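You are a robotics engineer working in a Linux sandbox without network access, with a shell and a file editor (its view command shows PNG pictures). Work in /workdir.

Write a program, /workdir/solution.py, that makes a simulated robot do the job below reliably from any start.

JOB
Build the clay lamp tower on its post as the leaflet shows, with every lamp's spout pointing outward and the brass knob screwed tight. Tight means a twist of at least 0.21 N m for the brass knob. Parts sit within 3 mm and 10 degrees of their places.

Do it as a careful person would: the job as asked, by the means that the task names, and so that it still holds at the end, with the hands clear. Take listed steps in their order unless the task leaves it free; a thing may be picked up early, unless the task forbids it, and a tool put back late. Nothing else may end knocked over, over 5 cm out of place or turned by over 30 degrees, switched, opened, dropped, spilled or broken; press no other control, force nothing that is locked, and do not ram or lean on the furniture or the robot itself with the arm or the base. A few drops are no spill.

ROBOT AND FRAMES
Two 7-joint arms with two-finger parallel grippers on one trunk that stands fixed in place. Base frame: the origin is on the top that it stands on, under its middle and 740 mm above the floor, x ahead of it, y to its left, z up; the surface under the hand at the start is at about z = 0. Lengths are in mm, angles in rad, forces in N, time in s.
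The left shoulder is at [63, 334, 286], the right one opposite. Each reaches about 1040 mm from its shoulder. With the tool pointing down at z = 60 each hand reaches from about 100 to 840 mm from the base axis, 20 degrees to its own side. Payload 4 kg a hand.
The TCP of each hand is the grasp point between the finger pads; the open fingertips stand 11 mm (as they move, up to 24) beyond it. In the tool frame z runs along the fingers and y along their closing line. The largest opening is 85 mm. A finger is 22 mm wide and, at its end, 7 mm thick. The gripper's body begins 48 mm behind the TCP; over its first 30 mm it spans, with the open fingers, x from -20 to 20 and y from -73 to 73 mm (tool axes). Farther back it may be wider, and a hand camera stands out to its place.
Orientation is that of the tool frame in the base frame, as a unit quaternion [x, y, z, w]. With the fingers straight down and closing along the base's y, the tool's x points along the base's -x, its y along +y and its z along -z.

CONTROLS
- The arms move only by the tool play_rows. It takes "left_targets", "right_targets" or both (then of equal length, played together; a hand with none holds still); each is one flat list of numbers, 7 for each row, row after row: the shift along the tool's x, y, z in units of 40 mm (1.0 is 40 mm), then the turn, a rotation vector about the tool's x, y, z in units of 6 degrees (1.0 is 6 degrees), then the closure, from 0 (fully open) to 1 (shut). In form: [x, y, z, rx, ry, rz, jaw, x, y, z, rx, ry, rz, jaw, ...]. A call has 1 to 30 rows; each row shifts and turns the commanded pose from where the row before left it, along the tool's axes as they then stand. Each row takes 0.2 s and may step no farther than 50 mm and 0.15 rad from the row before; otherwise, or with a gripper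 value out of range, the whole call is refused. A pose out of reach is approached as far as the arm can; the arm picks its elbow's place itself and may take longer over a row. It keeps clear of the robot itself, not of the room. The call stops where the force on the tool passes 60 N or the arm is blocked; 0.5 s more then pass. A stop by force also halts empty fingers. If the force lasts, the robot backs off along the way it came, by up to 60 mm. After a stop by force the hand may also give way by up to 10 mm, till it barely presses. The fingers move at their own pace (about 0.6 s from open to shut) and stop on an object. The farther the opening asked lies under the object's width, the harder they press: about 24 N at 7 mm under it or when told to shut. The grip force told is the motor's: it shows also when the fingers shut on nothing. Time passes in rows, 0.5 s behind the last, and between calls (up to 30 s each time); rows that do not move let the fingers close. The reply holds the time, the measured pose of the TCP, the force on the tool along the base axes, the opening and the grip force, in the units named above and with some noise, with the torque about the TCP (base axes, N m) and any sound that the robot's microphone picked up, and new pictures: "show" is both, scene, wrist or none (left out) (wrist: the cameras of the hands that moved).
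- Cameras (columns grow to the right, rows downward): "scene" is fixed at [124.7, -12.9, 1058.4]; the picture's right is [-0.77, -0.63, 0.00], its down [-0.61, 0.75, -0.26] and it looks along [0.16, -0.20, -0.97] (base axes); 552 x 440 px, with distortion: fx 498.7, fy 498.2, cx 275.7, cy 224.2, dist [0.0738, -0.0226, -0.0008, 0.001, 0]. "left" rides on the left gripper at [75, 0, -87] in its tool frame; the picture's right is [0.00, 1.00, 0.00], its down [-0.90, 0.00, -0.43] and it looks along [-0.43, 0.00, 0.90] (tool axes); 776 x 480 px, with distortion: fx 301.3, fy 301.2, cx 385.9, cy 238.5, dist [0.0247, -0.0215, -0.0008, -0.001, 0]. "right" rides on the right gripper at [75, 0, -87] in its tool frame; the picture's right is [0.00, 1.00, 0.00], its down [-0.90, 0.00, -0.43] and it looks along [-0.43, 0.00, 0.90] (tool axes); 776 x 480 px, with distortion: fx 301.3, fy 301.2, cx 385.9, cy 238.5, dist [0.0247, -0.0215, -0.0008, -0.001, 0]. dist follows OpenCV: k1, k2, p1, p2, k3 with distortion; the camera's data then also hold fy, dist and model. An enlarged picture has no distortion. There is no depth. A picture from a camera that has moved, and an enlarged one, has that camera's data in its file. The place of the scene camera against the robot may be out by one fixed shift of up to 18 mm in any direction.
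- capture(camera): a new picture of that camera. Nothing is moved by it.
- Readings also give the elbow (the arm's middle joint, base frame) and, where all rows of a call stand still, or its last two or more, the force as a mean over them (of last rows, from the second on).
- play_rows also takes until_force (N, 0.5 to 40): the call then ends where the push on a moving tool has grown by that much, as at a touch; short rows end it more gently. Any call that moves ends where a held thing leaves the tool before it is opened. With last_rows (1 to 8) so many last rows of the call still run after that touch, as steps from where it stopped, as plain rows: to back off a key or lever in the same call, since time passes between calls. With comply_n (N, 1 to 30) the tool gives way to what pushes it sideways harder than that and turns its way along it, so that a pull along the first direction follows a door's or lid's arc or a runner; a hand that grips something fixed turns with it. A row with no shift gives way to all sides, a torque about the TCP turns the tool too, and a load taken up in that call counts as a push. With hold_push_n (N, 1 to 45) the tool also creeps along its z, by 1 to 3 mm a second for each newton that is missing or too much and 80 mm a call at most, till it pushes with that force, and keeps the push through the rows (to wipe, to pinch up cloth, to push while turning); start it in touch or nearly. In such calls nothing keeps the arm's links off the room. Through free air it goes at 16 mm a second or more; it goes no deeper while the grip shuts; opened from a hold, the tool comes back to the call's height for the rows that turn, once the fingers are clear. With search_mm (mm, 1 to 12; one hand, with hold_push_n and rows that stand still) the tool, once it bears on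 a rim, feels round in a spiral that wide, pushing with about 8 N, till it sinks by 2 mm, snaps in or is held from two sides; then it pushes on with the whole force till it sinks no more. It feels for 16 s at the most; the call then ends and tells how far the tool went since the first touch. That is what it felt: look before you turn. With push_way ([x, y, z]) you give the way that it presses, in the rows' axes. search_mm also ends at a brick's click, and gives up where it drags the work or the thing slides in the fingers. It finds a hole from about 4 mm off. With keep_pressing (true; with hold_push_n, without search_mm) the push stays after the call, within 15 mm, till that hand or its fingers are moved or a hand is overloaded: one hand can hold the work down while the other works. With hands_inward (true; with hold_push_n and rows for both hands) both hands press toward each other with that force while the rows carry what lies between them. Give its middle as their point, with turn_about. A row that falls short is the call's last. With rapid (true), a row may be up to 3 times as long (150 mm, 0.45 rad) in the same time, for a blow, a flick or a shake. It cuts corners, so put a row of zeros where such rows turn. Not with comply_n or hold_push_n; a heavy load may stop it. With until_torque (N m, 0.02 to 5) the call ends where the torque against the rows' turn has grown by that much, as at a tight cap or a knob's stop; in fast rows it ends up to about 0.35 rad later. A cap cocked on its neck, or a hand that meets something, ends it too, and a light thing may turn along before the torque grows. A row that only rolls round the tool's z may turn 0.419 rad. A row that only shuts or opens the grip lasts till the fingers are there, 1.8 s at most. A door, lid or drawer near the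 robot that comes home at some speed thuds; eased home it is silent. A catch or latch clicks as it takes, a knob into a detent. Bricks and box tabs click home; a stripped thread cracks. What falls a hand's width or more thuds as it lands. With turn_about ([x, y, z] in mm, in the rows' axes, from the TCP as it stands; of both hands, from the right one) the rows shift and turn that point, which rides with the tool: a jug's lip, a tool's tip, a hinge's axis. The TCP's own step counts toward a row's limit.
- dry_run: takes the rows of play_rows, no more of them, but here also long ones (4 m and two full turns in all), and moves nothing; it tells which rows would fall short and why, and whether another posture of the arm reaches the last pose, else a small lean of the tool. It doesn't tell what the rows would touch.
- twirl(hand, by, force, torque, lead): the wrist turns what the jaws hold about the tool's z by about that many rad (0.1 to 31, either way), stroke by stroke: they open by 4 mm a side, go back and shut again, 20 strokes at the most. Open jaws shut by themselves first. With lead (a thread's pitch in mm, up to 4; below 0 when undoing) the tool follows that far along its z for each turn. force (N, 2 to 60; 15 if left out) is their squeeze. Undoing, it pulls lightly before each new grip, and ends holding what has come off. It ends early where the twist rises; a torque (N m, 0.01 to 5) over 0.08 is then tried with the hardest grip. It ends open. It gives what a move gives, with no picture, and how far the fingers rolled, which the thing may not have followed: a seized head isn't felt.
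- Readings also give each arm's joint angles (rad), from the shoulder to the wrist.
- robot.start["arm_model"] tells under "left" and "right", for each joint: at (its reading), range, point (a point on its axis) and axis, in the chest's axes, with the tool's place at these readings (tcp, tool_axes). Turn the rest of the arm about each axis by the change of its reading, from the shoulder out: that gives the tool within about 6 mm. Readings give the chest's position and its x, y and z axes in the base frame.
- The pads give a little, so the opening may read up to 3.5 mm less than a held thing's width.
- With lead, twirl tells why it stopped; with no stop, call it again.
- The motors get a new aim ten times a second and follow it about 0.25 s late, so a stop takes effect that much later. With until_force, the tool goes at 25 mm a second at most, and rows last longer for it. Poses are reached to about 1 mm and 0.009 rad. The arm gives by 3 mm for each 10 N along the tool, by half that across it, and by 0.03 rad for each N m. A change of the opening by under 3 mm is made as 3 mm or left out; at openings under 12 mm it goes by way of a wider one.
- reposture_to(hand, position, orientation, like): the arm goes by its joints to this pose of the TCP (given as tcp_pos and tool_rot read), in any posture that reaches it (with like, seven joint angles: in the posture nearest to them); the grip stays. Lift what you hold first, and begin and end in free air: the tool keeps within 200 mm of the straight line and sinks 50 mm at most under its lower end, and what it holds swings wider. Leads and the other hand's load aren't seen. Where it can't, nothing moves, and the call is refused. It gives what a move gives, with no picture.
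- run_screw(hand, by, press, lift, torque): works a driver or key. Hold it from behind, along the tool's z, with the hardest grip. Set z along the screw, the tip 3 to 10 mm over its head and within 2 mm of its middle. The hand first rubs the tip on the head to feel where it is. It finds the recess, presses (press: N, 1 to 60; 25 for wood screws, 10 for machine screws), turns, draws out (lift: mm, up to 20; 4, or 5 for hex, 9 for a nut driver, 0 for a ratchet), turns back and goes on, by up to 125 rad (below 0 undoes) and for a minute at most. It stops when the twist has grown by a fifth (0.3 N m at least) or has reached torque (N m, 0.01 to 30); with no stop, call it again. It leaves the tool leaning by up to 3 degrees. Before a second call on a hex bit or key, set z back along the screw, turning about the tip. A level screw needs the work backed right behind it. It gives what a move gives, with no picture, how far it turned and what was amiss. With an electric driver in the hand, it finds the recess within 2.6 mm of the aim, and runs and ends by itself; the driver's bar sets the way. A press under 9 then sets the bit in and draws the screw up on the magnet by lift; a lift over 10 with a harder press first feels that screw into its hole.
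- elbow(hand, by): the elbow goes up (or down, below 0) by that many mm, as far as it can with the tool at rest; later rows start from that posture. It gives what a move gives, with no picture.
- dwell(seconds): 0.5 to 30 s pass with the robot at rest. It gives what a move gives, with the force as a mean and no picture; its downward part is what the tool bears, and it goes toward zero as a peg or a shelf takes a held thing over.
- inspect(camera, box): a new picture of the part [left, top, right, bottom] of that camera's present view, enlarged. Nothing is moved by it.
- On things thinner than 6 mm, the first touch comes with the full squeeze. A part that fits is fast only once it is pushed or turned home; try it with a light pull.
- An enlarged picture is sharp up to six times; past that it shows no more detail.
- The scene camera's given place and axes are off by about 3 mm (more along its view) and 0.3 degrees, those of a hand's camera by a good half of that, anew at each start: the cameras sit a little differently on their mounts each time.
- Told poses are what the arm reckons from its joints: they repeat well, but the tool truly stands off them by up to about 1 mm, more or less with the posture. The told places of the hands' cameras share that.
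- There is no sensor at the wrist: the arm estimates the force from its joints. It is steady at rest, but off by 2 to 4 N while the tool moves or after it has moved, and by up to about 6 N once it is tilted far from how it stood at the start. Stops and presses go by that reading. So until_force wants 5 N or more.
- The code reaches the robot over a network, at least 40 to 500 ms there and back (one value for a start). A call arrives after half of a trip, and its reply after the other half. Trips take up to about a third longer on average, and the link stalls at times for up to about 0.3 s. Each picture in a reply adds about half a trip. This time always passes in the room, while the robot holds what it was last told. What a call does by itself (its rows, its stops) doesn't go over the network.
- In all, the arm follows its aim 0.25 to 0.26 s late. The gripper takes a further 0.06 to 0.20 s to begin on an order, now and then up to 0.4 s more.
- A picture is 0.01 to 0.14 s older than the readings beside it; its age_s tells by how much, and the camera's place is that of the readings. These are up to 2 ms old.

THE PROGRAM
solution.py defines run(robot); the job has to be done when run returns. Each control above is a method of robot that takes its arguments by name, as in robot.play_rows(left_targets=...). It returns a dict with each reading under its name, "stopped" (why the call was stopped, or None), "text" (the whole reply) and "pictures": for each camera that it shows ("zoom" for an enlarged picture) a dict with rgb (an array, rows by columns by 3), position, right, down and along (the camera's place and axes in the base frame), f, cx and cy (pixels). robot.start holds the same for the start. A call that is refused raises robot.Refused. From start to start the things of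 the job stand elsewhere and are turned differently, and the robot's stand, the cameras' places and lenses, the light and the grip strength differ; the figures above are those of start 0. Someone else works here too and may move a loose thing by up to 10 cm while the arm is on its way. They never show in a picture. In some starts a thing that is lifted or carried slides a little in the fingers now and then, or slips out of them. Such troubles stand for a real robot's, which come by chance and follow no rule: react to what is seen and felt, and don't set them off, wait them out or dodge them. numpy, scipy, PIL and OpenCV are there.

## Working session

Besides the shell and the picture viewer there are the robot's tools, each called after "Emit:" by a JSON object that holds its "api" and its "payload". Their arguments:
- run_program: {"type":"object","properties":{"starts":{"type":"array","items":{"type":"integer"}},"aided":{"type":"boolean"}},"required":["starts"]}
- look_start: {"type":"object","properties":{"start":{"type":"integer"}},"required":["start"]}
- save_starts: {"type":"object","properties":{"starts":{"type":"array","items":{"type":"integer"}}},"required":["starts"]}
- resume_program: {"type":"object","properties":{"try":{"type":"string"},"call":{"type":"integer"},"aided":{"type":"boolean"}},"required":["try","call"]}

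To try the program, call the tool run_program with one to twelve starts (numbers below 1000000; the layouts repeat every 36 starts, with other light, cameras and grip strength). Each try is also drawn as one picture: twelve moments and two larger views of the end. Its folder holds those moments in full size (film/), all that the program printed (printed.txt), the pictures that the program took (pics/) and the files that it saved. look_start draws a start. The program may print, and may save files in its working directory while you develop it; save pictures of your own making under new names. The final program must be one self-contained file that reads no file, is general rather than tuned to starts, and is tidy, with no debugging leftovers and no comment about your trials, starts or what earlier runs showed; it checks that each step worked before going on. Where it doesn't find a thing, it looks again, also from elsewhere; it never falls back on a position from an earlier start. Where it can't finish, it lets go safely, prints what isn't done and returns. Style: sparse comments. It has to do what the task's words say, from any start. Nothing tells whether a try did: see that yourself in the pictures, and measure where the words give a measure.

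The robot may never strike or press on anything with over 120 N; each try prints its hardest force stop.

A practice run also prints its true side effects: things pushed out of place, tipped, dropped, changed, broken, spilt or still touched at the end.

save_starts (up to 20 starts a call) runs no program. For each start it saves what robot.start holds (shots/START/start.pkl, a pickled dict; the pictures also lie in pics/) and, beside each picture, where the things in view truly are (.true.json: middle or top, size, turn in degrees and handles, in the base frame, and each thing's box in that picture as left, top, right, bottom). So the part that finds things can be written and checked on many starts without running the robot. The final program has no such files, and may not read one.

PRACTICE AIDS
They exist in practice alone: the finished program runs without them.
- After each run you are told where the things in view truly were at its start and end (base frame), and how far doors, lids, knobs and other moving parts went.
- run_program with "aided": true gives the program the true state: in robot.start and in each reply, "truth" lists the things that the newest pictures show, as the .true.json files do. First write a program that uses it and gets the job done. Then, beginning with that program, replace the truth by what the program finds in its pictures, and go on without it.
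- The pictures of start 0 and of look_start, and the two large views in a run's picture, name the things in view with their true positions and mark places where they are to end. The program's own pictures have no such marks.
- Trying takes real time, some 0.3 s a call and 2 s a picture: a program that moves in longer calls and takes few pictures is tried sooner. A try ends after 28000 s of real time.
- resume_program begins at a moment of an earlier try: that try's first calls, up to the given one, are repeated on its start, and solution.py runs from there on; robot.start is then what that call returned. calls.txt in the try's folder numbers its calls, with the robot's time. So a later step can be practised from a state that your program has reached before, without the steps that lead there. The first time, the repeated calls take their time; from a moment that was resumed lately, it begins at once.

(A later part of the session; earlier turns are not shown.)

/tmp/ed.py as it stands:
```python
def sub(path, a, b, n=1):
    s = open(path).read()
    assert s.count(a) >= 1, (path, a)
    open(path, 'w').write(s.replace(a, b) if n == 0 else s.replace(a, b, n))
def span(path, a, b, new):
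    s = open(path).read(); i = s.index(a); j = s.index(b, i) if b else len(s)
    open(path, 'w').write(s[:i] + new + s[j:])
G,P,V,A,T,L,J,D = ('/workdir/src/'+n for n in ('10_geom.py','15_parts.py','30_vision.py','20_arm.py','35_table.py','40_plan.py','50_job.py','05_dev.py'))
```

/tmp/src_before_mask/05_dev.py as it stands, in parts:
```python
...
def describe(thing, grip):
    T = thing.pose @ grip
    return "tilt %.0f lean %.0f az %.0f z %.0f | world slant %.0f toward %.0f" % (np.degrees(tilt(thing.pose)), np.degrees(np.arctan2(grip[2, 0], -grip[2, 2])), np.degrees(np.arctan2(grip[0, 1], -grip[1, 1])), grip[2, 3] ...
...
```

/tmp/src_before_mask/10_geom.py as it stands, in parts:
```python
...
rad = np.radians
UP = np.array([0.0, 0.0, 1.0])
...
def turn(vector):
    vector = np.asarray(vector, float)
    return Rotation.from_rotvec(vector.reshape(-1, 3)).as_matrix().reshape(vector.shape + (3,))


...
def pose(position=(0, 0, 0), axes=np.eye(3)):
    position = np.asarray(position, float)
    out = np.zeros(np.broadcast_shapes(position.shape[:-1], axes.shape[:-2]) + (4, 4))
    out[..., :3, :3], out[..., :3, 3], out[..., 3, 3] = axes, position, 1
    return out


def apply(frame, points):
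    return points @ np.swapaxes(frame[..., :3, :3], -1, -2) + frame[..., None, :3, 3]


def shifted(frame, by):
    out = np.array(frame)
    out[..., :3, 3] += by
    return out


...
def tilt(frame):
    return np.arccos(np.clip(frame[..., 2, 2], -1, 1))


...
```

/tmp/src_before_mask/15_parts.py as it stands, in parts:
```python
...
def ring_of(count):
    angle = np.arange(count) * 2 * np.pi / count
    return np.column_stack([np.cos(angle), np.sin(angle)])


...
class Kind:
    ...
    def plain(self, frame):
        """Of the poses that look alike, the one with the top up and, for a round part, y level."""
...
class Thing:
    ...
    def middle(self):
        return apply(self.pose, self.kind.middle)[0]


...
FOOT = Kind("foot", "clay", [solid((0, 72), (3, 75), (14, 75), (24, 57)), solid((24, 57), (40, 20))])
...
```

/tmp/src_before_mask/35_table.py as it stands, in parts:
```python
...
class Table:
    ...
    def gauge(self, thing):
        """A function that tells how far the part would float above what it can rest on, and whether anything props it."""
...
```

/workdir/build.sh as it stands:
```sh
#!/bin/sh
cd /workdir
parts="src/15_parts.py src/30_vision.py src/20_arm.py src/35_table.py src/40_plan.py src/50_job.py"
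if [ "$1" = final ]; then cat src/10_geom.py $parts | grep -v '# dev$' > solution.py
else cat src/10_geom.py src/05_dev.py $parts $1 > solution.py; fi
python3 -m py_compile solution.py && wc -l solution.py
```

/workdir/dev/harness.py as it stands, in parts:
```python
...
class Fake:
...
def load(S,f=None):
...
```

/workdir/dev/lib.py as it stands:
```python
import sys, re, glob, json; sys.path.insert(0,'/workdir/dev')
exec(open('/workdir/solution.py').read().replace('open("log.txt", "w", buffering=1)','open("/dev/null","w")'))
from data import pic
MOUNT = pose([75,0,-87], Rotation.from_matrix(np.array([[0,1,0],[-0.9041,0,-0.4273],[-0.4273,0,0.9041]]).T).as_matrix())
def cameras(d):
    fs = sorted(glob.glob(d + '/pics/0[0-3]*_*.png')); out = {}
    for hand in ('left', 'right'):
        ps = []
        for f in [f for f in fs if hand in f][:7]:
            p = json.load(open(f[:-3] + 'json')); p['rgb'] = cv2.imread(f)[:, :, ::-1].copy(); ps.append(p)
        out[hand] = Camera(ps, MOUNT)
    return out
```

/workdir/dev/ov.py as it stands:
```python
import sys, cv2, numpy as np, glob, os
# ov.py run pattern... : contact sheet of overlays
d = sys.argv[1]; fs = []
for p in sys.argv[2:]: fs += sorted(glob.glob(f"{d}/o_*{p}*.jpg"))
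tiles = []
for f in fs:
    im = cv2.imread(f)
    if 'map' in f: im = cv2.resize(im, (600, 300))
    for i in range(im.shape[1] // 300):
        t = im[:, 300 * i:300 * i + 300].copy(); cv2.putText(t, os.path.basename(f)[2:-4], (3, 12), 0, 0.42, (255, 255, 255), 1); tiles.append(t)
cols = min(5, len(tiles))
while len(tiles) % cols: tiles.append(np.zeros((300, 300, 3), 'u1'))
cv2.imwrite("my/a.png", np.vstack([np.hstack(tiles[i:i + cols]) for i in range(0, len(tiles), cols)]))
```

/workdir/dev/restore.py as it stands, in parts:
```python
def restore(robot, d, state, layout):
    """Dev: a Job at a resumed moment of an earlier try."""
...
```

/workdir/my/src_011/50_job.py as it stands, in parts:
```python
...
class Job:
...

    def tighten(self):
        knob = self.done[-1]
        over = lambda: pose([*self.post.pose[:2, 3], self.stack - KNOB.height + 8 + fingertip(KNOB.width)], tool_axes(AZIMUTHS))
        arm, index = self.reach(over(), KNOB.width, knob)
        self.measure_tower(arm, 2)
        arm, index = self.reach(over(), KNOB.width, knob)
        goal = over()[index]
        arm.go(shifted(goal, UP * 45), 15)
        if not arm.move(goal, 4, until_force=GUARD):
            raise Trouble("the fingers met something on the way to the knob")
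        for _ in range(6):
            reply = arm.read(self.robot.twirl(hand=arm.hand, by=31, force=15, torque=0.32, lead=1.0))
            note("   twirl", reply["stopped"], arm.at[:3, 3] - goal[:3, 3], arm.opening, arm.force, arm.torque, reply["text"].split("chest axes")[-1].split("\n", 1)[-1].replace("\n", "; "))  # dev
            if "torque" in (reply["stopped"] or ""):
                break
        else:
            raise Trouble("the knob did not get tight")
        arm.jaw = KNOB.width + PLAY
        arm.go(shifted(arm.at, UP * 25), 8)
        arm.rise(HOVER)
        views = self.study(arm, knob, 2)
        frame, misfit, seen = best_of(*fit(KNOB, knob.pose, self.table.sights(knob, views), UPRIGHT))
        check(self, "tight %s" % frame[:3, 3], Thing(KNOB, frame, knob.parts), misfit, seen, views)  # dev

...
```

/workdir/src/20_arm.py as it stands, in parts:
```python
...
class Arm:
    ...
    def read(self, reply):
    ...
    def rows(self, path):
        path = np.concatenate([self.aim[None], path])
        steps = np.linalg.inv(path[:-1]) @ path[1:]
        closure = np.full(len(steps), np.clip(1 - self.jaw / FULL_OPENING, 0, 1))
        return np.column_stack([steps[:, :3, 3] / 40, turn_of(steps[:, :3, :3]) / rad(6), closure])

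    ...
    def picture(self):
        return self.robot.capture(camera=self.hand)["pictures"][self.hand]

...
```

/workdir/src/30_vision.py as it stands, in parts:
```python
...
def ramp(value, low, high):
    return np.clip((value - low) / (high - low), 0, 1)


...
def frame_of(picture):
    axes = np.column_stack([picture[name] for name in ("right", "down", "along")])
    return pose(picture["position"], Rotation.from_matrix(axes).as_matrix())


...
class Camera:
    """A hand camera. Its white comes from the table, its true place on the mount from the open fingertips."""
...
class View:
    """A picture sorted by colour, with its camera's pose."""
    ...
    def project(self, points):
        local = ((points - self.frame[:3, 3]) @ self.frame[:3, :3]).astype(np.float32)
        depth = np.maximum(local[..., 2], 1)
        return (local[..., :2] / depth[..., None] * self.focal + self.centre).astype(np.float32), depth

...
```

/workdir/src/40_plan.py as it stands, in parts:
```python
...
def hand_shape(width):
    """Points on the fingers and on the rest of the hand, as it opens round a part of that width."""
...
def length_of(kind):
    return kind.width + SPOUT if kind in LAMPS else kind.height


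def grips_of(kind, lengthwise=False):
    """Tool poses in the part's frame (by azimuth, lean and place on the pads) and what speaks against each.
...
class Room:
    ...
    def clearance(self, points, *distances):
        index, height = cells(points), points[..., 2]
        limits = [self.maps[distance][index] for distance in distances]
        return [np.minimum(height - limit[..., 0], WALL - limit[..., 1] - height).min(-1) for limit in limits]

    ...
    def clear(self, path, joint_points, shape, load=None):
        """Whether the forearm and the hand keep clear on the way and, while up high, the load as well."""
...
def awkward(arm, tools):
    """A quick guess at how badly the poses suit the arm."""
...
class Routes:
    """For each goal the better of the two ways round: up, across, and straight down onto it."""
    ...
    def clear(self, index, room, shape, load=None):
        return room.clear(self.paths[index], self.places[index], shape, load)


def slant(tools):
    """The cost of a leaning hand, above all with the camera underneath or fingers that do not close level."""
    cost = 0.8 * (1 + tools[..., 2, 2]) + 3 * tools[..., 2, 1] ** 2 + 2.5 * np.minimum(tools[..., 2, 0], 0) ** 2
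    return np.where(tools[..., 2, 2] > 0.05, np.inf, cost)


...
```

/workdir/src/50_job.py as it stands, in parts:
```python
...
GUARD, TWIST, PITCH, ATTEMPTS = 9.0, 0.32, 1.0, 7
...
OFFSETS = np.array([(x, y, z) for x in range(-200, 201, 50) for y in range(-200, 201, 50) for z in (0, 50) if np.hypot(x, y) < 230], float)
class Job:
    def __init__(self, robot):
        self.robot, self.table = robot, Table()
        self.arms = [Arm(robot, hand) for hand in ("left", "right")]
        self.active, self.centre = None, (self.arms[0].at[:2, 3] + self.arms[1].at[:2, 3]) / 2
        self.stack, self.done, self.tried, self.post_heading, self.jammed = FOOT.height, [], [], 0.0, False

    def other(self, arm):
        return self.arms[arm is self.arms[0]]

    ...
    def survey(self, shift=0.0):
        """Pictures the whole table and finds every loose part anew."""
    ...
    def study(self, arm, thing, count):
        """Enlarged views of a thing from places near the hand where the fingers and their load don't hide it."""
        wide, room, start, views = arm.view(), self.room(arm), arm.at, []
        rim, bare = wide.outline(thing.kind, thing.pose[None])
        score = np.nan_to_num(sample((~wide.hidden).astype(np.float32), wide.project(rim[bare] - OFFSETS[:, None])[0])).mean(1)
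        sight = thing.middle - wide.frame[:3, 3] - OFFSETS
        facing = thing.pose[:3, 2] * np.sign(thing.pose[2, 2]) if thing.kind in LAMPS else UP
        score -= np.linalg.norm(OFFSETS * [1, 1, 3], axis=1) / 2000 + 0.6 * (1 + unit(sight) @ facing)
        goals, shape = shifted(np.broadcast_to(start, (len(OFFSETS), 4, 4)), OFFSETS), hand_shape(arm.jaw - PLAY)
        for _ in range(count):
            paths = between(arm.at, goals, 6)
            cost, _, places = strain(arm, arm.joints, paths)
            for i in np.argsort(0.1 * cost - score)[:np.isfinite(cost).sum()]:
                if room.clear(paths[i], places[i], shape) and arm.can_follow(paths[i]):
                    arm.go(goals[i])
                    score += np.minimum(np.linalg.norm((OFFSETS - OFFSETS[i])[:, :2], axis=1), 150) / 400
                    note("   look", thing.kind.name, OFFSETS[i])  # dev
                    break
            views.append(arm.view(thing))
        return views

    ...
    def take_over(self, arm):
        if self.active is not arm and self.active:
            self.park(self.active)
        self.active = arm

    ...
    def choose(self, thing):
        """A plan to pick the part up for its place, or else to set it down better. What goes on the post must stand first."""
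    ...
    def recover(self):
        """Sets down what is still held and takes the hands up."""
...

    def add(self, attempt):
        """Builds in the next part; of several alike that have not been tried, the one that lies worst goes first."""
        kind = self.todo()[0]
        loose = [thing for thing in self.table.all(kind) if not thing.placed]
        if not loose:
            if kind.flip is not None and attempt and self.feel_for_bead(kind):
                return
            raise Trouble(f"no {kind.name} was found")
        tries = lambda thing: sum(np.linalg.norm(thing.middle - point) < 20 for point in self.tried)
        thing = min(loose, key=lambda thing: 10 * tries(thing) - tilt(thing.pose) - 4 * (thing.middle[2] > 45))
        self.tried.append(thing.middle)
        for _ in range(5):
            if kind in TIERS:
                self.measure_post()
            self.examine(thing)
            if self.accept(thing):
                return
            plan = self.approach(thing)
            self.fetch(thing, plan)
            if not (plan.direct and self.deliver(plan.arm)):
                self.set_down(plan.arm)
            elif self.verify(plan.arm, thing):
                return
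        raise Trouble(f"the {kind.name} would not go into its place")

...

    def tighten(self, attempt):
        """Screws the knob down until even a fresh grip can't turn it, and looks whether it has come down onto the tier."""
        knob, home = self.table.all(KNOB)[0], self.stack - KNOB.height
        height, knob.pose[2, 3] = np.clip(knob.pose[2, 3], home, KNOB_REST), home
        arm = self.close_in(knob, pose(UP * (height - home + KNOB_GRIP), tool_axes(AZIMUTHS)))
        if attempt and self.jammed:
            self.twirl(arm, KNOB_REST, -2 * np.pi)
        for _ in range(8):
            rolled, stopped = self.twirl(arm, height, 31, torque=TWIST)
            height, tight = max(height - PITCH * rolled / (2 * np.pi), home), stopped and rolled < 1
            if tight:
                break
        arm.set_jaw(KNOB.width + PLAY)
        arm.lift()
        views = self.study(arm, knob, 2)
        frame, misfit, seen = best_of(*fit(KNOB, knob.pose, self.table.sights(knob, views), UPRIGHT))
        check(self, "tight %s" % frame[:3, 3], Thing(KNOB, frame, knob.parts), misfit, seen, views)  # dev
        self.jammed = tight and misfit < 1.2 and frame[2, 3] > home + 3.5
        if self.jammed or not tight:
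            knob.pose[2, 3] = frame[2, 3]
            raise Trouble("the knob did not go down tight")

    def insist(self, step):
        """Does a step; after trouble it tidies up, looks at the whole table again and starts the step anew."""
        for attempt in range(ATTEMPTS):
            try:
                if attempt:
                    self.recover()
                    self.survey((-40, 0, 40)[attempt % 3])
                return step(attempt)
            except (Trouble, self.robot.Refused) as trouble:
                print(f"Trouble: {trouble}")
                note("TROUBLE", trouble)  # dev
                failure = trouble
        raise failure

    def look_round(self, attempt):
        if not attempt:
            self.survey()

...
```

```bash
cd /workdir; grep -v "over the mouth\|lowered\|unwind\|  ->" runs/028_start80/log.txt | awk '$1>=449' | cut -c1-170 | head -50; grep "look\|examine" runs/028_start80/log.txt | awk '$1>=245 && $1<=260'; python3 dev/ov.py runs/028_start80 examine_redlamp
```

```text
  449    look red lamp [0. 0. 0.]
  449    verify d[-1.2  0.5 -0.5] r[0.2 0.1 0.8] red lamp m0.22 n32 err [-0.8 -0.   0. ] tilt 0/0 dyaw 0.4 #366
  449 DONE red lamp real 649 rss 481
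  460    look red lamp [-50. -50.   0.]
  462    look red lamp [-150.  -50.    0.]
  462    examine red lamp m1.07 n7 err [ 68.7 -67.9  19.8] tilt 113/53 dyaw 0.0 #380
  462 TROUBLE the red lamp is not where it was
  497    whole tower [-0.3 -0.1 -0.3] 1.0065431952706119
  497    still there? red lamp m0.96 n183 d[ 1.6  0.  -1.9] r[-0.2 -0.9 -0. ]
  497    still there? red lamp m0.72 n110 d[ 0.6 -0.2 -2.1] r[ 0.2 -0.3 -0.1]
  497    still there? red lamp m0.90 n179 d[-0.3  0.3 -1.4] r[-0.1 -0.6  0.1]
  497 survey: 15 things; offsets [-0.6  0.6  1.5] [0.3 1.2 4.8] real 707
  497    off: red lamp [135.  322.6  14.5] err [-3.3 -2.2 -5.8] tilt 56/53 dyaw 0.0
  508    look red lamp [-50. -50.   0.]
  510    look red lamp [50. 50.  0.]
  510    examine red lamp m1.97 n92 err [-0.5  1.5  5.7] tilt 101/53 dyaw 0.0 #425
  510 TROUBLE the red lamp is not where it was
  547    whole tower [ 0.2 -0.  -0.3] 0.9828952430951581
  547    still there? red lamp m1.00 n151 d[ 1.  -0.1 -1.5] r[-0.2 -0.6  0.1]
  547    still there? red lamp m0.77 n97 d[ 0.6 -0.2 -2. ] r[ 0.1 -0.4 -0. ]
  547    still there? red lamp m0.83 n145 d[-0.   0.5 -1.1] r[ 0.3 -0.4  0.1]
  547 survey: 15 things; offsets [-0.6  0.6  1.5] [0.3 1.2 4.8] real 767
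  547    off: brass knob [ 170.  -406.4   11.1] err [-1.  -3.4 -3.9] tilt 83/90 dyaw 0.0
  558    look red lamp [-50. -50.   0.]
  560    look red lamp [50. 50.  0.]
  560    examine red lamp m2.09 n94 err [ 0.7  2.  11.5] tilt 101/53 dyaw 0.0 #472
  560 TROUBLE the red lamp is not where it was
  597    whole tower [ 0.1 -0.  -0.3] 0.9433163807394161
  597    still there? red lamp m0.97 n176 d[ 1.1  0.2 -1.9] r[-0.  -0.5  0. ]
  597    still there? red lamp m0.75 n123 d[ 0.7 -0.  -2.2] r[-0.1 -0.7  0. ]
  597    still there? red lamp m0.77 n172 d[-0.2  0.5 -1.2] r[ 0.  -0.8 -0.1]
  597 survey: 15 things; offsets [-0.6  0.6  1.5] [0.3 1.2 4.8] real 825
  597    off: red lamp [135.  322.9  14.5] err [-3.3 -1.8 -5.8] tilt 55/53 dyaw 0.0
  607    look red lamp [-50. -50.   0.]
  609    look red lamp [50. 50.  0.]
  609    examine red lamp m2.08 n93 err [-0.4  1.7  6.9] tilt 101/53 dyaw 0.0 #519
  609 TROUBLE the red lamp is not where it was
  645    whole tower [-0.4 -0.  -0.2] 0.9653692424793816
  645    still there? red lamp m0.91 n183 d[ 1.6  0.  -2. ] r[-0.  -1.   0.1]
  645    still there? red lamp m0.71 n108 d[ 0.7 -0.2 -2.1] r[ 0.2 -0.3 -0.1]
  645    still there? red lamp m0.88 n180 d[-0.2  0.4 -1.4] r[-0.2 -0.6  0. ]
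  645 survey: 15 things; offsets [-0.6  0.6  1.5] [0.3 1.2 4.8] real 894
  645    off: red lamp [134.7 322.8  14.2] err [-3.6 -2.1 -6.1] tilt 55/53 dyaw 0.0
  645    off: brass knob [ 170.  -406.3   10.9] err [-1.  -3.3 -4.1] tilt 83/90 dyaw 0.0
  656    look red lamp [-50. -50.   0.]
  658    look red lamp [50. 50.  0.]
  658    examine red lamp m2.05 n94 err [-0.5  4.7 19.3] tilt 98/53 dyaw 0.0 #566
  658 TROUBLE the red lamp is not where it was
  695    whole tower [ 0.4 -0.2 -0.3] 1.0653706581479405
  695    still there? red lamp m0.98 n151 d[ 1.1  0.2 -1.7] r[-0.1 -0.7 -0. ]
  245    look wide tier [100.  50.   0.]
  253    look red lamp [0. 0. 0.]
  255    look red lamp [-50.  50.   0.]
  255    examine red lamp m0.97 n75 err [-1.1 -0.6  2. ] tilt 60/53 dyaw 0.0 #197
```

View /workdir/my/a.png

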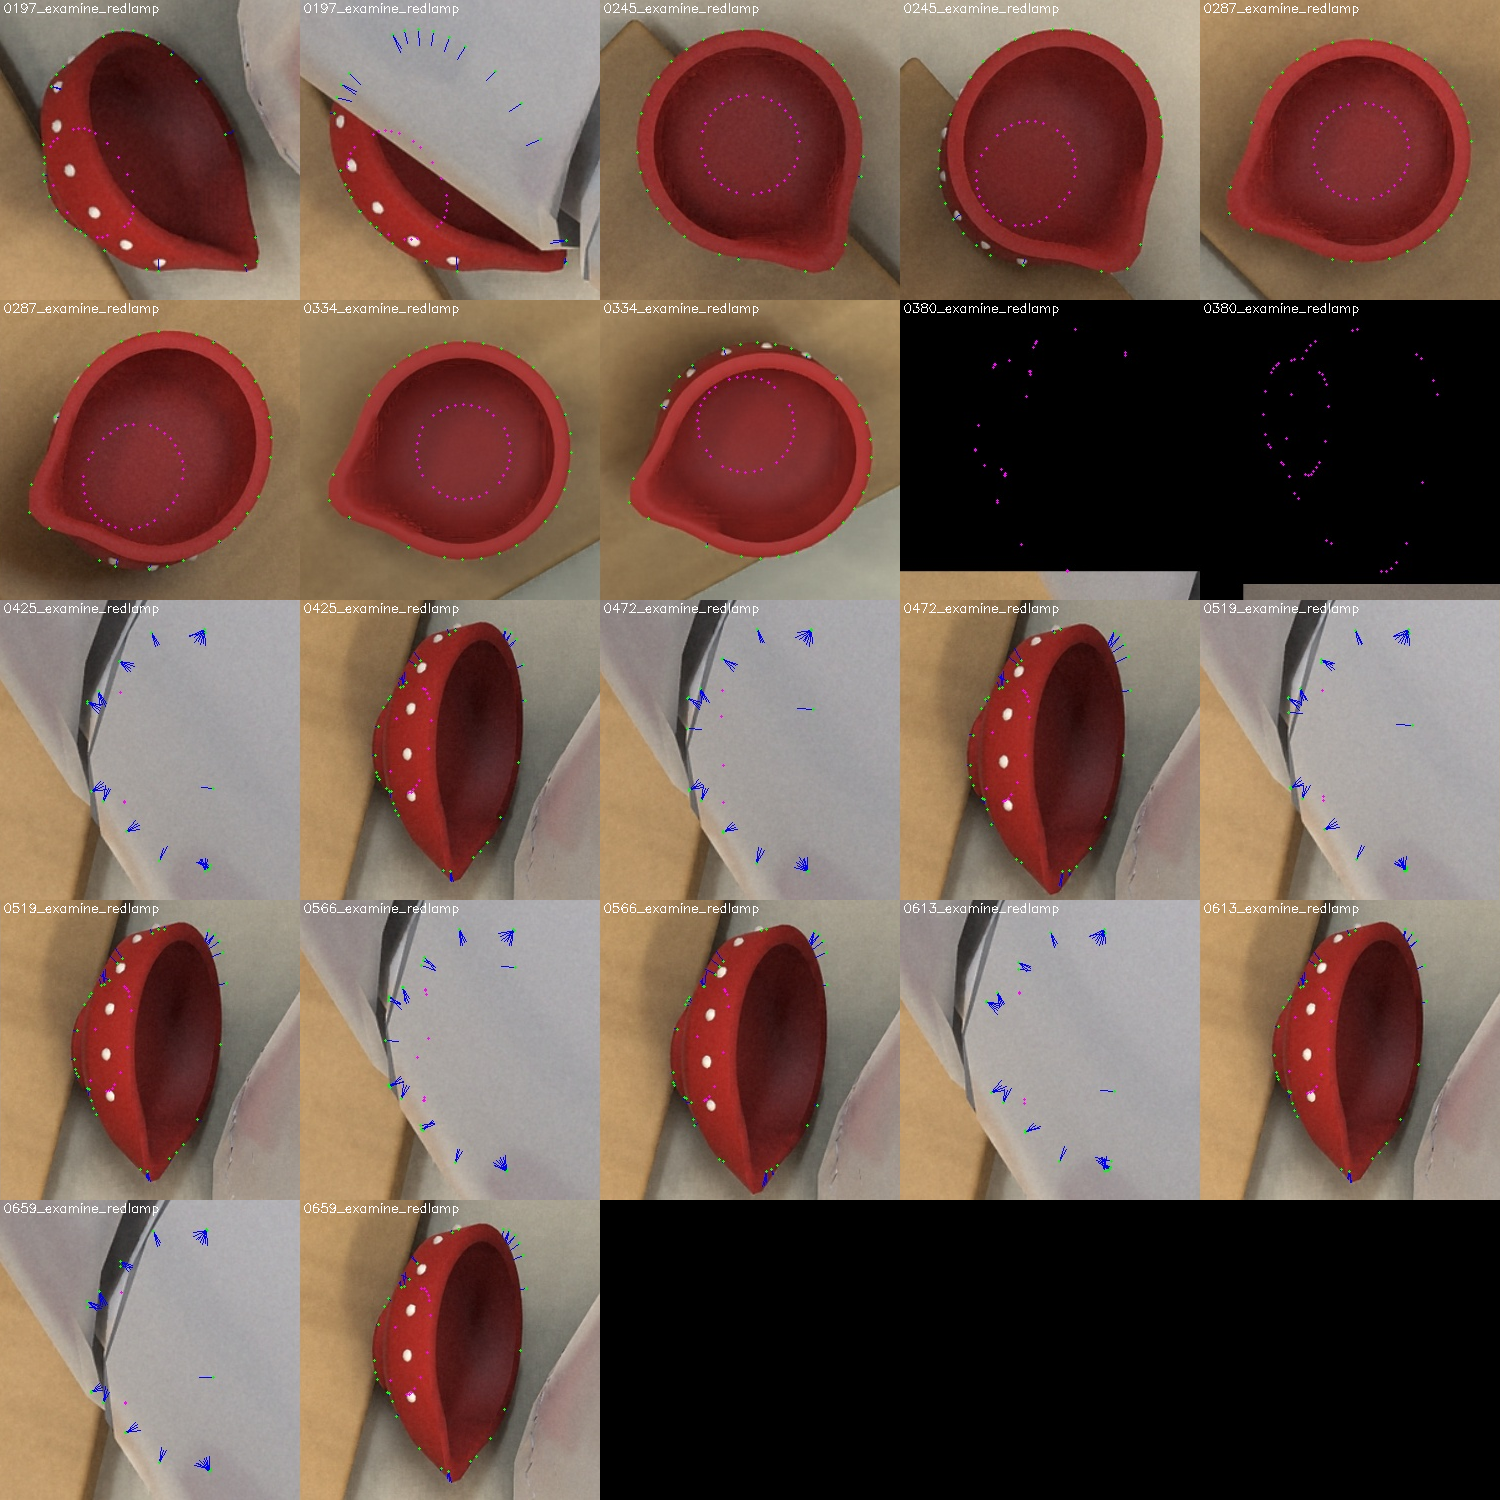

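```bash
cd /workdir; cat > /tmp/h.py <<'E'
exec(open('/workdir/dev/harness.py').read())
d='runs/028_start80'; C=cameras(d); rows=[]
calls=[(int(l.split()[0]),l.split()[-1]) for l in open(d+'/calls.txt') if l.split()[-1] in('capture','inspect')]
print([c for c in calls if 185<c[0]<200 or 368<c[0]<382 or 415<c[0]<427])
f=Fake(8); a=f.arms['left']; print(a.points)
for n in [c[0] for c in calls if 185<c[0]<200 or 368<c[0]<382 or 415<c[0]<427]:
    v=View(C['left'],pic(d,n)); m=np.clip(v.rgb[:,:,::-1],0,255).astype('u1'); print(n,v.frame[:3,3])
    for z,r,col in ((0,47,(255,0,0)),(150,47,(255,0,0)),(286,50,(0,255,0)),(286,70,(0,0,255))):
        px,dep=v.project(np.column_stack([a.base+r*ring_of(40),np.full(40,z)]))
        for p,q in zip(px,dep):
            if q>10 and np.abs(p).max()<3000: cv2.circle(m,tuple(p.round().astype(int).tolist()),3,col,-1)
    rows.append(cv2.resize(m,(500,310)))
cv2.imwrite('my/a.png',np.vstack([np.hstack(rows[i:i+3]) for i in range(0,9,3)]))
E
python3 /tmp/h.py && echo ok
```

```text
[(189, 'capture'), (192, 'inspect'), (197, 'inspect'), (371, 'capture'), (374, 'inspect'), (380, 'inspect'), (417, 'capture'), (420, 'inspect'), (425, 'inspect')]
[[ 60.  330.  157.6]
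 [ 57.3 334.6 285.9]
 [ 94.7 363.8 491. ]
 [132.5 381.8 697.3]
 [309.6 276.2 666.1]
 [401.  225.2 649.6]
 [400.8 225.1 482.2]]
189 [134.8 321.9 366.7]
192 [135.1 322.  366.8]
197 [ 85.1 372.1 367. ]
371 [104.3 439.1 367. ]
374 [ 54.2 389.  366.4]
380 [-46.7 388.7 367. ]
417 [104.2 438.2 367.2]
420 [ 54.6 388.5 367.1]
425 [154.1 488.9 368. ]
ok
```

View /workdir/my/a.png

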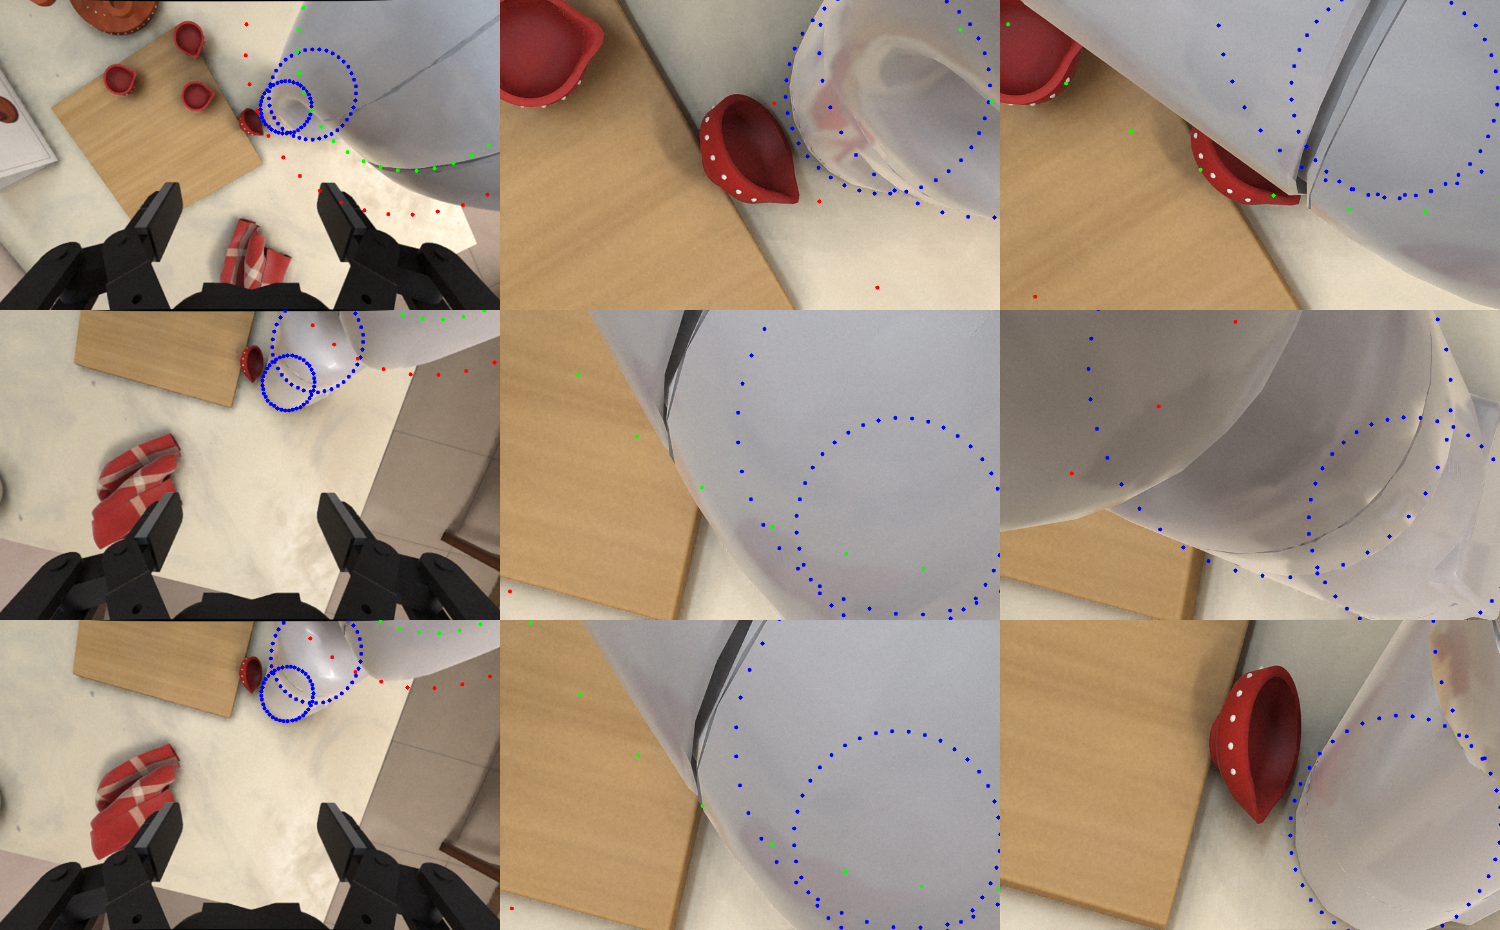

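```bash
cd /workdir; cat > /tmp/e.py <<'E'
exec(open('/tmp/ed.py').read())
sub(J,'''        goals, shape = shifted(np.broadcast_to(start''','''        line = thing.middle[:2] - np.linspace(0.4, 1, 5)[:, None, None] * sight[:, :2]
        score -= sum(ramp(np.linalg.norm(line - other.base, axis=-1).min(0), 90, 60) for other in self.arms)
        score += 0.07 * self.attempt * self.random.random(len(OFFSETS))
        goals, shape = shifted(np.broadcast_to(start''')
sub(J,'''where the fingers and their load don't hide it."""''','''where neither the fingers, their load nor a shoulder hide it.

        After trouble the places are varied."""''')
sub(J,'''        self.stack, self.done, self.tried, self.post_heading, self.jammed = FOOT.height, [], [], 0.0, False
''','''        self.stack, self.done, self.tried, self.post_heading, self.jammed = FOOT.height, [], [], 0.0, False
        self.attempt, self.random = 0, np.random.default_rng(0)
''')
sub(J,'def add(self, attempt):','def add(self):')
sub(J,'if kind.flip is not None and attempt and','if kind.flip is not None and self.attempt and')
sub(J,'def tighten(self, attempt):','def tighten(self):')
sub(J,'if attempt and self.jammed:','if self.jammed:')
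sub(J,'''        for attempt in range(ATTEMPTS):
            try:
                if attempt:
                    self.recover()
                    self.survey((-40, 0, 40)[attempt % 3])
                return step(attempt)
''','''        for self.attempt in range(ATTEMPTS):
            try:
                if self.attempt:
                    self.recover()
                    self.survey((-40, 0, 40)[self.attempt % 3])
                return step()
''')
sub(J,'''    def look_round(self, attempt):
        if not attempt:''','''    def look_round(self):
        if not self.attempt:''')
E
python3 /tmp/e.py; ./build.sh; sed -n 60,120p dev/harness.py; cat dev/whole.py dev/mc.py dev/restore.py; grep -n "attempt" dev/*.py | head
```

```text
1773 solution.py
    def measure_post(s):
        arm=s.look_down(s.post.middle,(0,)); arm.go(shifted(arm.at,UP*-27)); s.post_heading=heading(s.post.pose)
    def verify(s,arm,thing): return s.accept(thing)
    def set_down(s,arm):
        th=arm.held; Job.set_down(s,arm); fall(th,s.table)
Imprint=lambda *a:None
def load(S,f=None):
    st=pickle.load(open(f or f'/workdir/my/states/{S}.pkl','rb'))
    job=Sim(Fake(S)); t=job.table; t.ground,t.level=(cv2.imdecode(st[k],-1).astype('f4')/10 for k in ('ground','level')); t.wall=st['wall']
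    for n,P,placed in st['things']:
        th=Thing(KINDS[n],P); th.placed=placed; t.things.append(th)
    job.centre=st['centre']; job.arms[1].wall=t.wall; job.done=[t.things[i] for i in st['done']]; job.stack=st['stack']; job.post_heading=st['post_heading']
    for a,b,q,P in zip(job.arms,job.robot.arms.values(),st['joints'],st['at']): a.joints=b.joints=q; a.at=a.aim=b.at=P
    job.thing=t.things[st['thing']] if st['thing'] is not None else None
    return job
def build_to(job,n):
    for kind in STEPS[len(job.done):n]:
        loose=[th for th in job.table.all(kind) if not th.placed]
        th=max(loose,key=lambda th:tilt(th.pose)); th.pose=kind.plain(job.seats(kind)[0]); assert job.accept(th)
exec(open('/workdir/dev/harness.py').read())
for S in map(int,sys.argv[1:]):
    job=load(S); LOG.clear(); t0=time.time()
    for th in job.table.things:
        if th.kind in LAMPS and tilt(th.pose)<rad(11): fall(th,job.table)
    try:
        while job.todo():
            for attempt in range(7):
                try: job.add(attempt); break
                except Trouble as e: note('TROUBLE',e); job.recover(); job.take_over(None)
            else: raise Trouble('gave up')
        knob=job.table.all(KNOB)[0]; job.close_in(knob,pose(UP*(8+fingertip(KNOB.width)),tool_axes(AZIMUTHS))); job.recover(); job.take_over(None)
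    except Trouble as e: note('FAILED',e)
    print('==',S,'rows',job.robot.rows,'elbow to wall %.0f'%(job.robot.worst-job.table.wall),'%.0fs'%(time.time()-t0))
    for l in LOG:
        m=re.search(r'cost ([\d.]+)',l)
        if re.search('TROUBLE|FAILED|LIMIT|SHIFT|reposture|set down',l) or m and float(m[1])>6: print('  ',l[:170],flush=True)
exec(open('/workdir/dev/harness.py').read())
rng=np.random.default_rng(int(sys.argv[1])); states=[int(os.path.basename(f)[:-4]) for f in glob.glob('/workdir/my/states/*.pkl')]
def scatter(job,th,mode):
    k=th.kind; H=stamp(job.table.ground,job.table.pieces(th))
    for _ in range(200):
        c=th.middle[:2]+rng.uniform(20,100)*ring_of(36)[rng.integers(36)] if mode!='tower' else job.post.pose[:2,3]+rng.uniform(90,160)*ring_of(36)[rng.integers(36)]
        t=0 if mode=='moved' or k in TIERS else rad(rng.choice([0,50,180] if k in LAMPS else [0,90]))
        R=spin(rng.uniform(0,6.3))@turn([0,t,0])@spin(rng.uniform(1,5.3)); P=pose(np.r_[c,30]-R@k.middle[0],R)
        pts=apply(P,k.points); ix=cells(pts); big=cv2.dilate((H>job.table.level+1).astype('u1'),disc(10 if mode=='moved' else 2))
        if big[ix].any() or min(np.linalg.norm(c-b) for b in [(0,0),(60,330),(60,-330)])<95 or np.ptp(job.table.level[cells(pts[pts[:,2]<pts[:,2].min()+6])])>0: continue
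        P[2,3]-=(pts[:,2]-job.table.level[ix]).min(); th.pose=k.plain(P); return True
for n in range(int(sys.argv[2])):
    S=int(rng.choice(states)); step=int(rng.integers(13)); mode=rng.choice(['moved','drop','drop','tower']); job=load(S)
    for th in job.table.things:
        if th.kind in LAMPS and tilt(th.pose)<rad(11): fall(th,job.table)
    build_to(job,step); kind=STEPS[step]; th=[t for t in job.table.all(kind) if not t.placed][0]
    if not scatter(job,th,mode): continue
    desc='%d %d %s %s %s tilt %.0f tower %.0f'%(S,step,mode,kind.name,th.middle,np.degrees(tilt(th.pose)),np.linalg.norm((th.pose-job.post.pose)[:2,3])); P0=th.pose.copy()
    job.table.all=(lambda f:(lambda k:[t for t in f(k) if k is not kind or t.placed or t is th]))(job.table.all); LOG.clear(); res='FAIL'
    for attempt in range(3):
        try: job.add(attempt); res='ok'; break
        except Trouble as e:
            note('TROUBLE',e)
            try: job.recover(); job.take_over(None)
            except Trouble as e: note('TROUBLE2',e)
    print(res,desc,'shifts',sum('SHIFT' in l for l in LOG),set(l for l in LOG if re.search('TROUBLE|LIMIT',l)) or '',flush=True)
    if res!='ok': pickle.dump((S,step,P0),open('/workdir/my/mc_%s_%d.pkl'%(sys.argv[1],n),'wb'))


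def restore(robot, d, state, layout):
    """Dev: a Job at a resumed moment of an earlier try."""
    import glob, json
    reply = robot.dwell(seconds=0.5)
    class R:
        start = pickle.load(open(f"/workdir/shots/{layout}/start.pkl", "rb"))
    job = Job(R); job.robot = robot
    fs = sorted(glob.glob(d + "/pics/0[0-3]*_*.png"))
    for arm in job.arms:
        ps = []
        for f in [f for f in fs if arm.hand in os.path.basename(f)][:7]:
            p = json.load(open(f[:-3] + "json")); p["rgb"] = cv2.imread(f)[:, :, ::-1].copy(); ps.append(p)
        arm.robot, arm.camera = robot, Camera(ps); arm.read(reply); arm.aim = arm.at
        arm.mount = np.linalg.inv(arm.at) @ frame_of(arm.picture())
    st = pickle.load(open(f"{d}/{state}", "rb")); t = job.table; kinds = {k.name: k for k in (FOOT, POST, *STEPS)}
    t.ground, t.level = (cv2.imdecode(st[k], -1).astype("f4") / 10 for k in ("ground", "level")); t.wall = st["wall"]
    for n, P, placed in st["things"]:
        th = Thing(kinds[n], P); th.placed = placed; t.things.append(th)
    job.centre = st["centre"]; job.arms[1].wall = t.wall; job.done = [t.things[i] for i in st["done"]]; job.stack = st["stack"]; job.post_heading = st["post_heading"]
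    return job
dev/mc.py:20:    for attempt in range(3):
dev/mc.py:21:        try: job.add(attempt); res='ok'; break
dev/whole.py:8:            for attempt in range(7):
dev/whole.py:9:                try: job.add(attempt); break
```

```bash
cd /workdir; sed -i 's/for attempt in range(7):/for job.attempt in range(7):/; s/job.add(attempt)/job.add()/' dev/whole.py; sed -i 's/for attempt in range(3):/for job.attempt in range(3):/; s/job.add(attempt)/job.add()/' dev/mc.py
python3 - <<'E'
exec(open('/tmp/ed.py').read())
sub('/workdir/dev/restore.py','''arm.robot, arm.camera = robot, Camera(ps); arm.read(reply); arm.aim = arm.at
        arm.mount = np.linalg.inv(arm.at) @ frame_of(arm.picture())''','''arm.robot = robot; arm.read(reply); arm.aim = arm.at
        arm.mount = np.linalg.inv(arm.at) @ frame_of(arm.picture()); arm.camera = Camera(ps, arm.mount)''')
E
cat > dev/noise.py <<'E'
exec(open('/workdir/dev/harness.py').read())
# for every SHIFT or costly plan of the given runs: how often is there a plan when the pose is a little off
rng=np.random.default_rng(0)
for d in sys.argv[1:]:
    S=int(d.split('start')[1])%36; lines=open(d+'/log.txt').read().split('\n'); last=None
    for l in lines:
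        m=re.search(r'examine .*#(\d+)',l)
        if m: last=int(m[1])
        m=re.search(r'plan .* cost ([\d.]+)',l)
        if (m and float(m[1])>6.5 or 'no way' in l) and os.path.exists(d+'/state_%04d.pkl'%last):
            res=[]
            for k in range(6):
                job=load(S,d+'/state_%04d.pkl'%last); th=job.thing; mid=th.middle+np.r_[rng.normal(0,1,2),0]
                R=turn(rng.normal(0,rad(2.5),3)*(tilt(th.pose)>0.02))@th.pose[:3,:3]; P=pose(mid-R@th.kind.middle[0],R)
                P=shifted(P,-UP*job.table.gauge(th)(P)[0]); th.pose=th.kind.plain(P)
                try: p=job.choose(th); res.append('%.1f%s'%(p.cost,'d' if p.direct else ''))
                except Trouble: res.append('NO')
            print(d,last,th.kind.name,th.middle,l[6:60],res,flush=True)
E
ls shots | tr '\n' ' '; export OMP_NUM_THREADS=1; (timeout 570 python3 dev/noise.py runs/028_start80 runs/021_start44 runs/028_start100 runs/028_start28 runs/028_start103 runs/028_start92 > /tmp/c1.txt 2>&1 &) ; timeout 570 python3 dev/noise.py runs/028_start{77,87,96,94,51,82,83} > /tmp/c2.txt 2>&1; sleep 30; cat /tmp/c1.txt /tmp/c2.txt | cut -c1-220
```

```text
0 1 10 11 12 13 14 15 16 17 18 19 2 20 21 22 23 24 25 26 27 28 29 3 30 31 32 33 34 35 4 5 6 7 8 9 runs/028_start80 197 red lamp [135.5 319.8  20.2] TROUBLE there is no way to take the red lamp ['NO', 'NO', '12.3', '12.2', '13.0', 'NO']
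runs/021_start44 186 red lamp [138.1 321.3  18.8] plan red lamp left cost 11.1 SHIFT w52 tilt 56 lean 10 ['NO', 'NO', 'NO', 'NO', 'NO', 'NO']
runs/021_start44 229 red lamp [384.3 487.7  15.7] plan red lamp left cost 7.4 direct tilt 47 lean 0 az - ['8.9d', '1.3', '1.3', '1.3', '1.2', '1.3']
runs/021_start44 720 brass knob [ 170.4 -402.    15.4] plan brass knob right cost 10.8 SHIFT w30 tilt 91 lean ['14.2', '14.3', '14.1', '14.2', '10.8', '10.7']
runs/028_start100 667 brass knob [ 128.1 -225.3   11.7] plan brass knob right cost 7.4 SHIFT w30 tilt 114 lean ['5.5', '6.1', '7.1', '5.0', '6.6', '5.6']
runs/028_start28 798 brass knob [ 130.1 -224.6   12.2] plan brass knob right cost 7.4 SHIFT w30 tilt 113 lean ['5.7', '6.0', '5.6', '7.0', '6.6', '5.3']
runs/028_start92 693 brass knob [ 434.5 -598.8   11.5] plan brass knob right cost 7.6 SHIFT w30 tilt 115 lean ['7.6', '7.7', '7.7', '7.7', '7.7', '7.7']
runs/028_start77 725 brass knob [ 142.2 -199.5   14.8] plan brass knob right cost 12.5 SHIFT w42 tilt 93 lean ['12.5', '12.9', '12.8', '12.6', '12.6', '13.0']
runs/028_start87 732 brass knob [ 157.6 -274.    26.7] plan brass knob left cost 8.3 SHIFT w30 tilt 91 lean 1 ['12.3', '12.2', '12.3', '12.3', '12.3', '12.3']
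runs/028_start96 706 brass knob [ 173.4 -179.2   26.9] plan brass knob right cost 10.1 SHIFT w30 tilt 89 lean ['9.3', '9.2', '9.2', '9.3', '7.9', '9.2']
runs/028_start94 315 red lamp [285.8 341.1  24.5] plan red lamp left cost 8.9 direct tilt 0 lean -50 az  ['3.0d', '3.0d', '3.0d', '3.0d', '3.0d', '3.0d']
runs/028_start51 236 red lamp [189.8 421.1  24.5] plan red lamp left cost 8.7 direct tilt 0 lean -18 az  ['8.7d', '8.8d', '8.8d', '8.7d', '8.8d', '8.8d']
runs/028_start51 633 brass knob [ 157.6 -275.3   26.8] plan brass knob left cost 8.3 SHIFT w30 tilt 88 lean 1 ['10.9', '12.2', '11.8', '10.8', '12.2', '12.3']
runs/028_start82 602 yellow lamp [ 403.  -308.1   24.5] plan yellow lamp right cost 9.7 direct tilt 0 lean 35  ['6.9d', '6.9d', '6.5d', '6.8d', '6.9d', '7.0d']
runs/028_start83 503 yellow lamp [ 403.  -322.1   24.5] plan yellow lamp right cost 10.4 direct tilt 0 lean -5 ['13.3d', '10.4d', '8.9d', '13.3d', '8.9d', '8.9d']
```

```bash
cd /workdir; cat > /tmp/h.py <<'E'
exec(open('/workdir/dev/harness.py').read())
for f in ('runs/021_start44/state_0186.pkl','runs/028_start80/state_0197.pkl'):
  job=load(8,f); th=job.thing; kind=th.kind; job.take_over(None)
  print(f,th.middle,np.degrees(tilt(th.pose)),'axis',th.pose[:3,2].round(2).tolist(),'spout',th.pose[:3,0].round(2).tolist(),[(t.kind.name,t.middle) for t in job.table.things if np.linalg.norm(t.middle-th.middle)<130])
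  for slack in (0,2):
   for lw in (0,1):
    for arm in job.arms:
        room=job.room(arm,th,slack); width=(length_of(kind) if lw else kind.width)-2*slack; grips,cost=grips_of(kind,lw); picks=th.pose@grips
        a=np.isfinite(cost+slant(picks)); b=a&np.isfinite(awkward(arm,picks)); sh=hand_shape(width)
        T=picks[b].astype('f4'); fi=room.clearance(apply(T,sh[0]),2-slack)[0]>=1.8-slack; bo=room.clearance(apply(T,sh[1]),8-slack)[0]>=4-slack
        print(slack,lw,arm.hand,'grips',a.sum(),'reach',b.sum(),'fingers',fi.sum(),'body',bo.sum(),'both',(fi&bo).sum())
        if (fi&bo).any():
            G=T[fi&bo].astype(float); r=Routes(arm,arm.joints,arm.at,G); cl=[np.isfinite(r.cost[i]) and r.clear(i,room,sh) for i in range(len(G))]
            print('     routes',np.isfinite(r.cost).sum(),'clear',sum(cl),{describe(th,np.linalg.inv(th.pose)@g).split(' z ')[0][8:]+describe(th,np.linalg.inv(th.pose)@g).split('|')[1] for g in G})
E
python3 /tmp/h.py | cut -c1-400
```

```text
runs/021_start44/state_0186.pkl [137.7 320.8  18.1] 55.77294985367948 axis [-0.83, 0.02, 0.56] spout [-0.12, 0.97, -0.21] [('red lamp', array([187.5, 241.3,  23.6])), ('red lamp', array([137.7, 320.8,  18.1]))]
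0 0 left grips 3600 reach 2165 fingers 4 body 0 both 0
0 0 right grips 3600 reach 2177 fingers 23 body 0 both 0
0 1 left grips 2312 reach 894 fingers 92 body 9 both 7
     routes 7 clear 1 {'lean 105 az 90 world slant 51 toward -173'}
0 1 right grips 2312 reach 993 fingers 241 body 0 both 0
2 0 left grips 3600 reach 2165 fingers 11 body 0 both 0
2 0 right grips 3600 reach 2177 fingers 53 body 0 both 0
2 1 left grips 2312 reach 894 fingers 148 body 12 both 11
     routes 11 clear 4 {'lean 105 az 90 world slant 51 toward -173'}
2 1 right grips 2312 reach 993 fingers 304 body 0 both 0
runs/028_start80/state_0197.pkl [135.4 320.6  20.2] 59.92624824259425 axis [-0.86, 0.04, 0.5] spout [-0.13, 0.94, -0.3] [('red lamp', array([135.4, 320.6,  20.2])), ('red lamp', array([187.7, 240.5,  22.8]))]
0 0 left grips 3579 reach 2240 fingers 15 body 0 both 0
0 0 right grips 3579 reach 2270 fingers 68 body 0 both 0
0 1 left grips 2180 reach 700 fingers 71 body 14 both 13
     routes 0 clear 0 {'lean 105 az 75 world slant 45 toward 180', 'lean 105 az 90 world slant 49 toward -172'}
0 1 right grips 2180 reach 782 fingers 171 body 0 both 0
2 0 left grips 3579 reach 2240 fingers 31 body 3 both 0
2 0 right grips 3579 reach 2270 fingers 125 body 3 both 0
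2 1 left grips 2180 reach 700 fingers 116 body 21 both 20
     routes 0 clear 0 {'lean 105 az 75 world slant 45 toward 180', 'lean 105 az 90 world slant 49 toward -172'}
2 1 right grips 2180 reach 782 fingers 216 body 0 both 0
```

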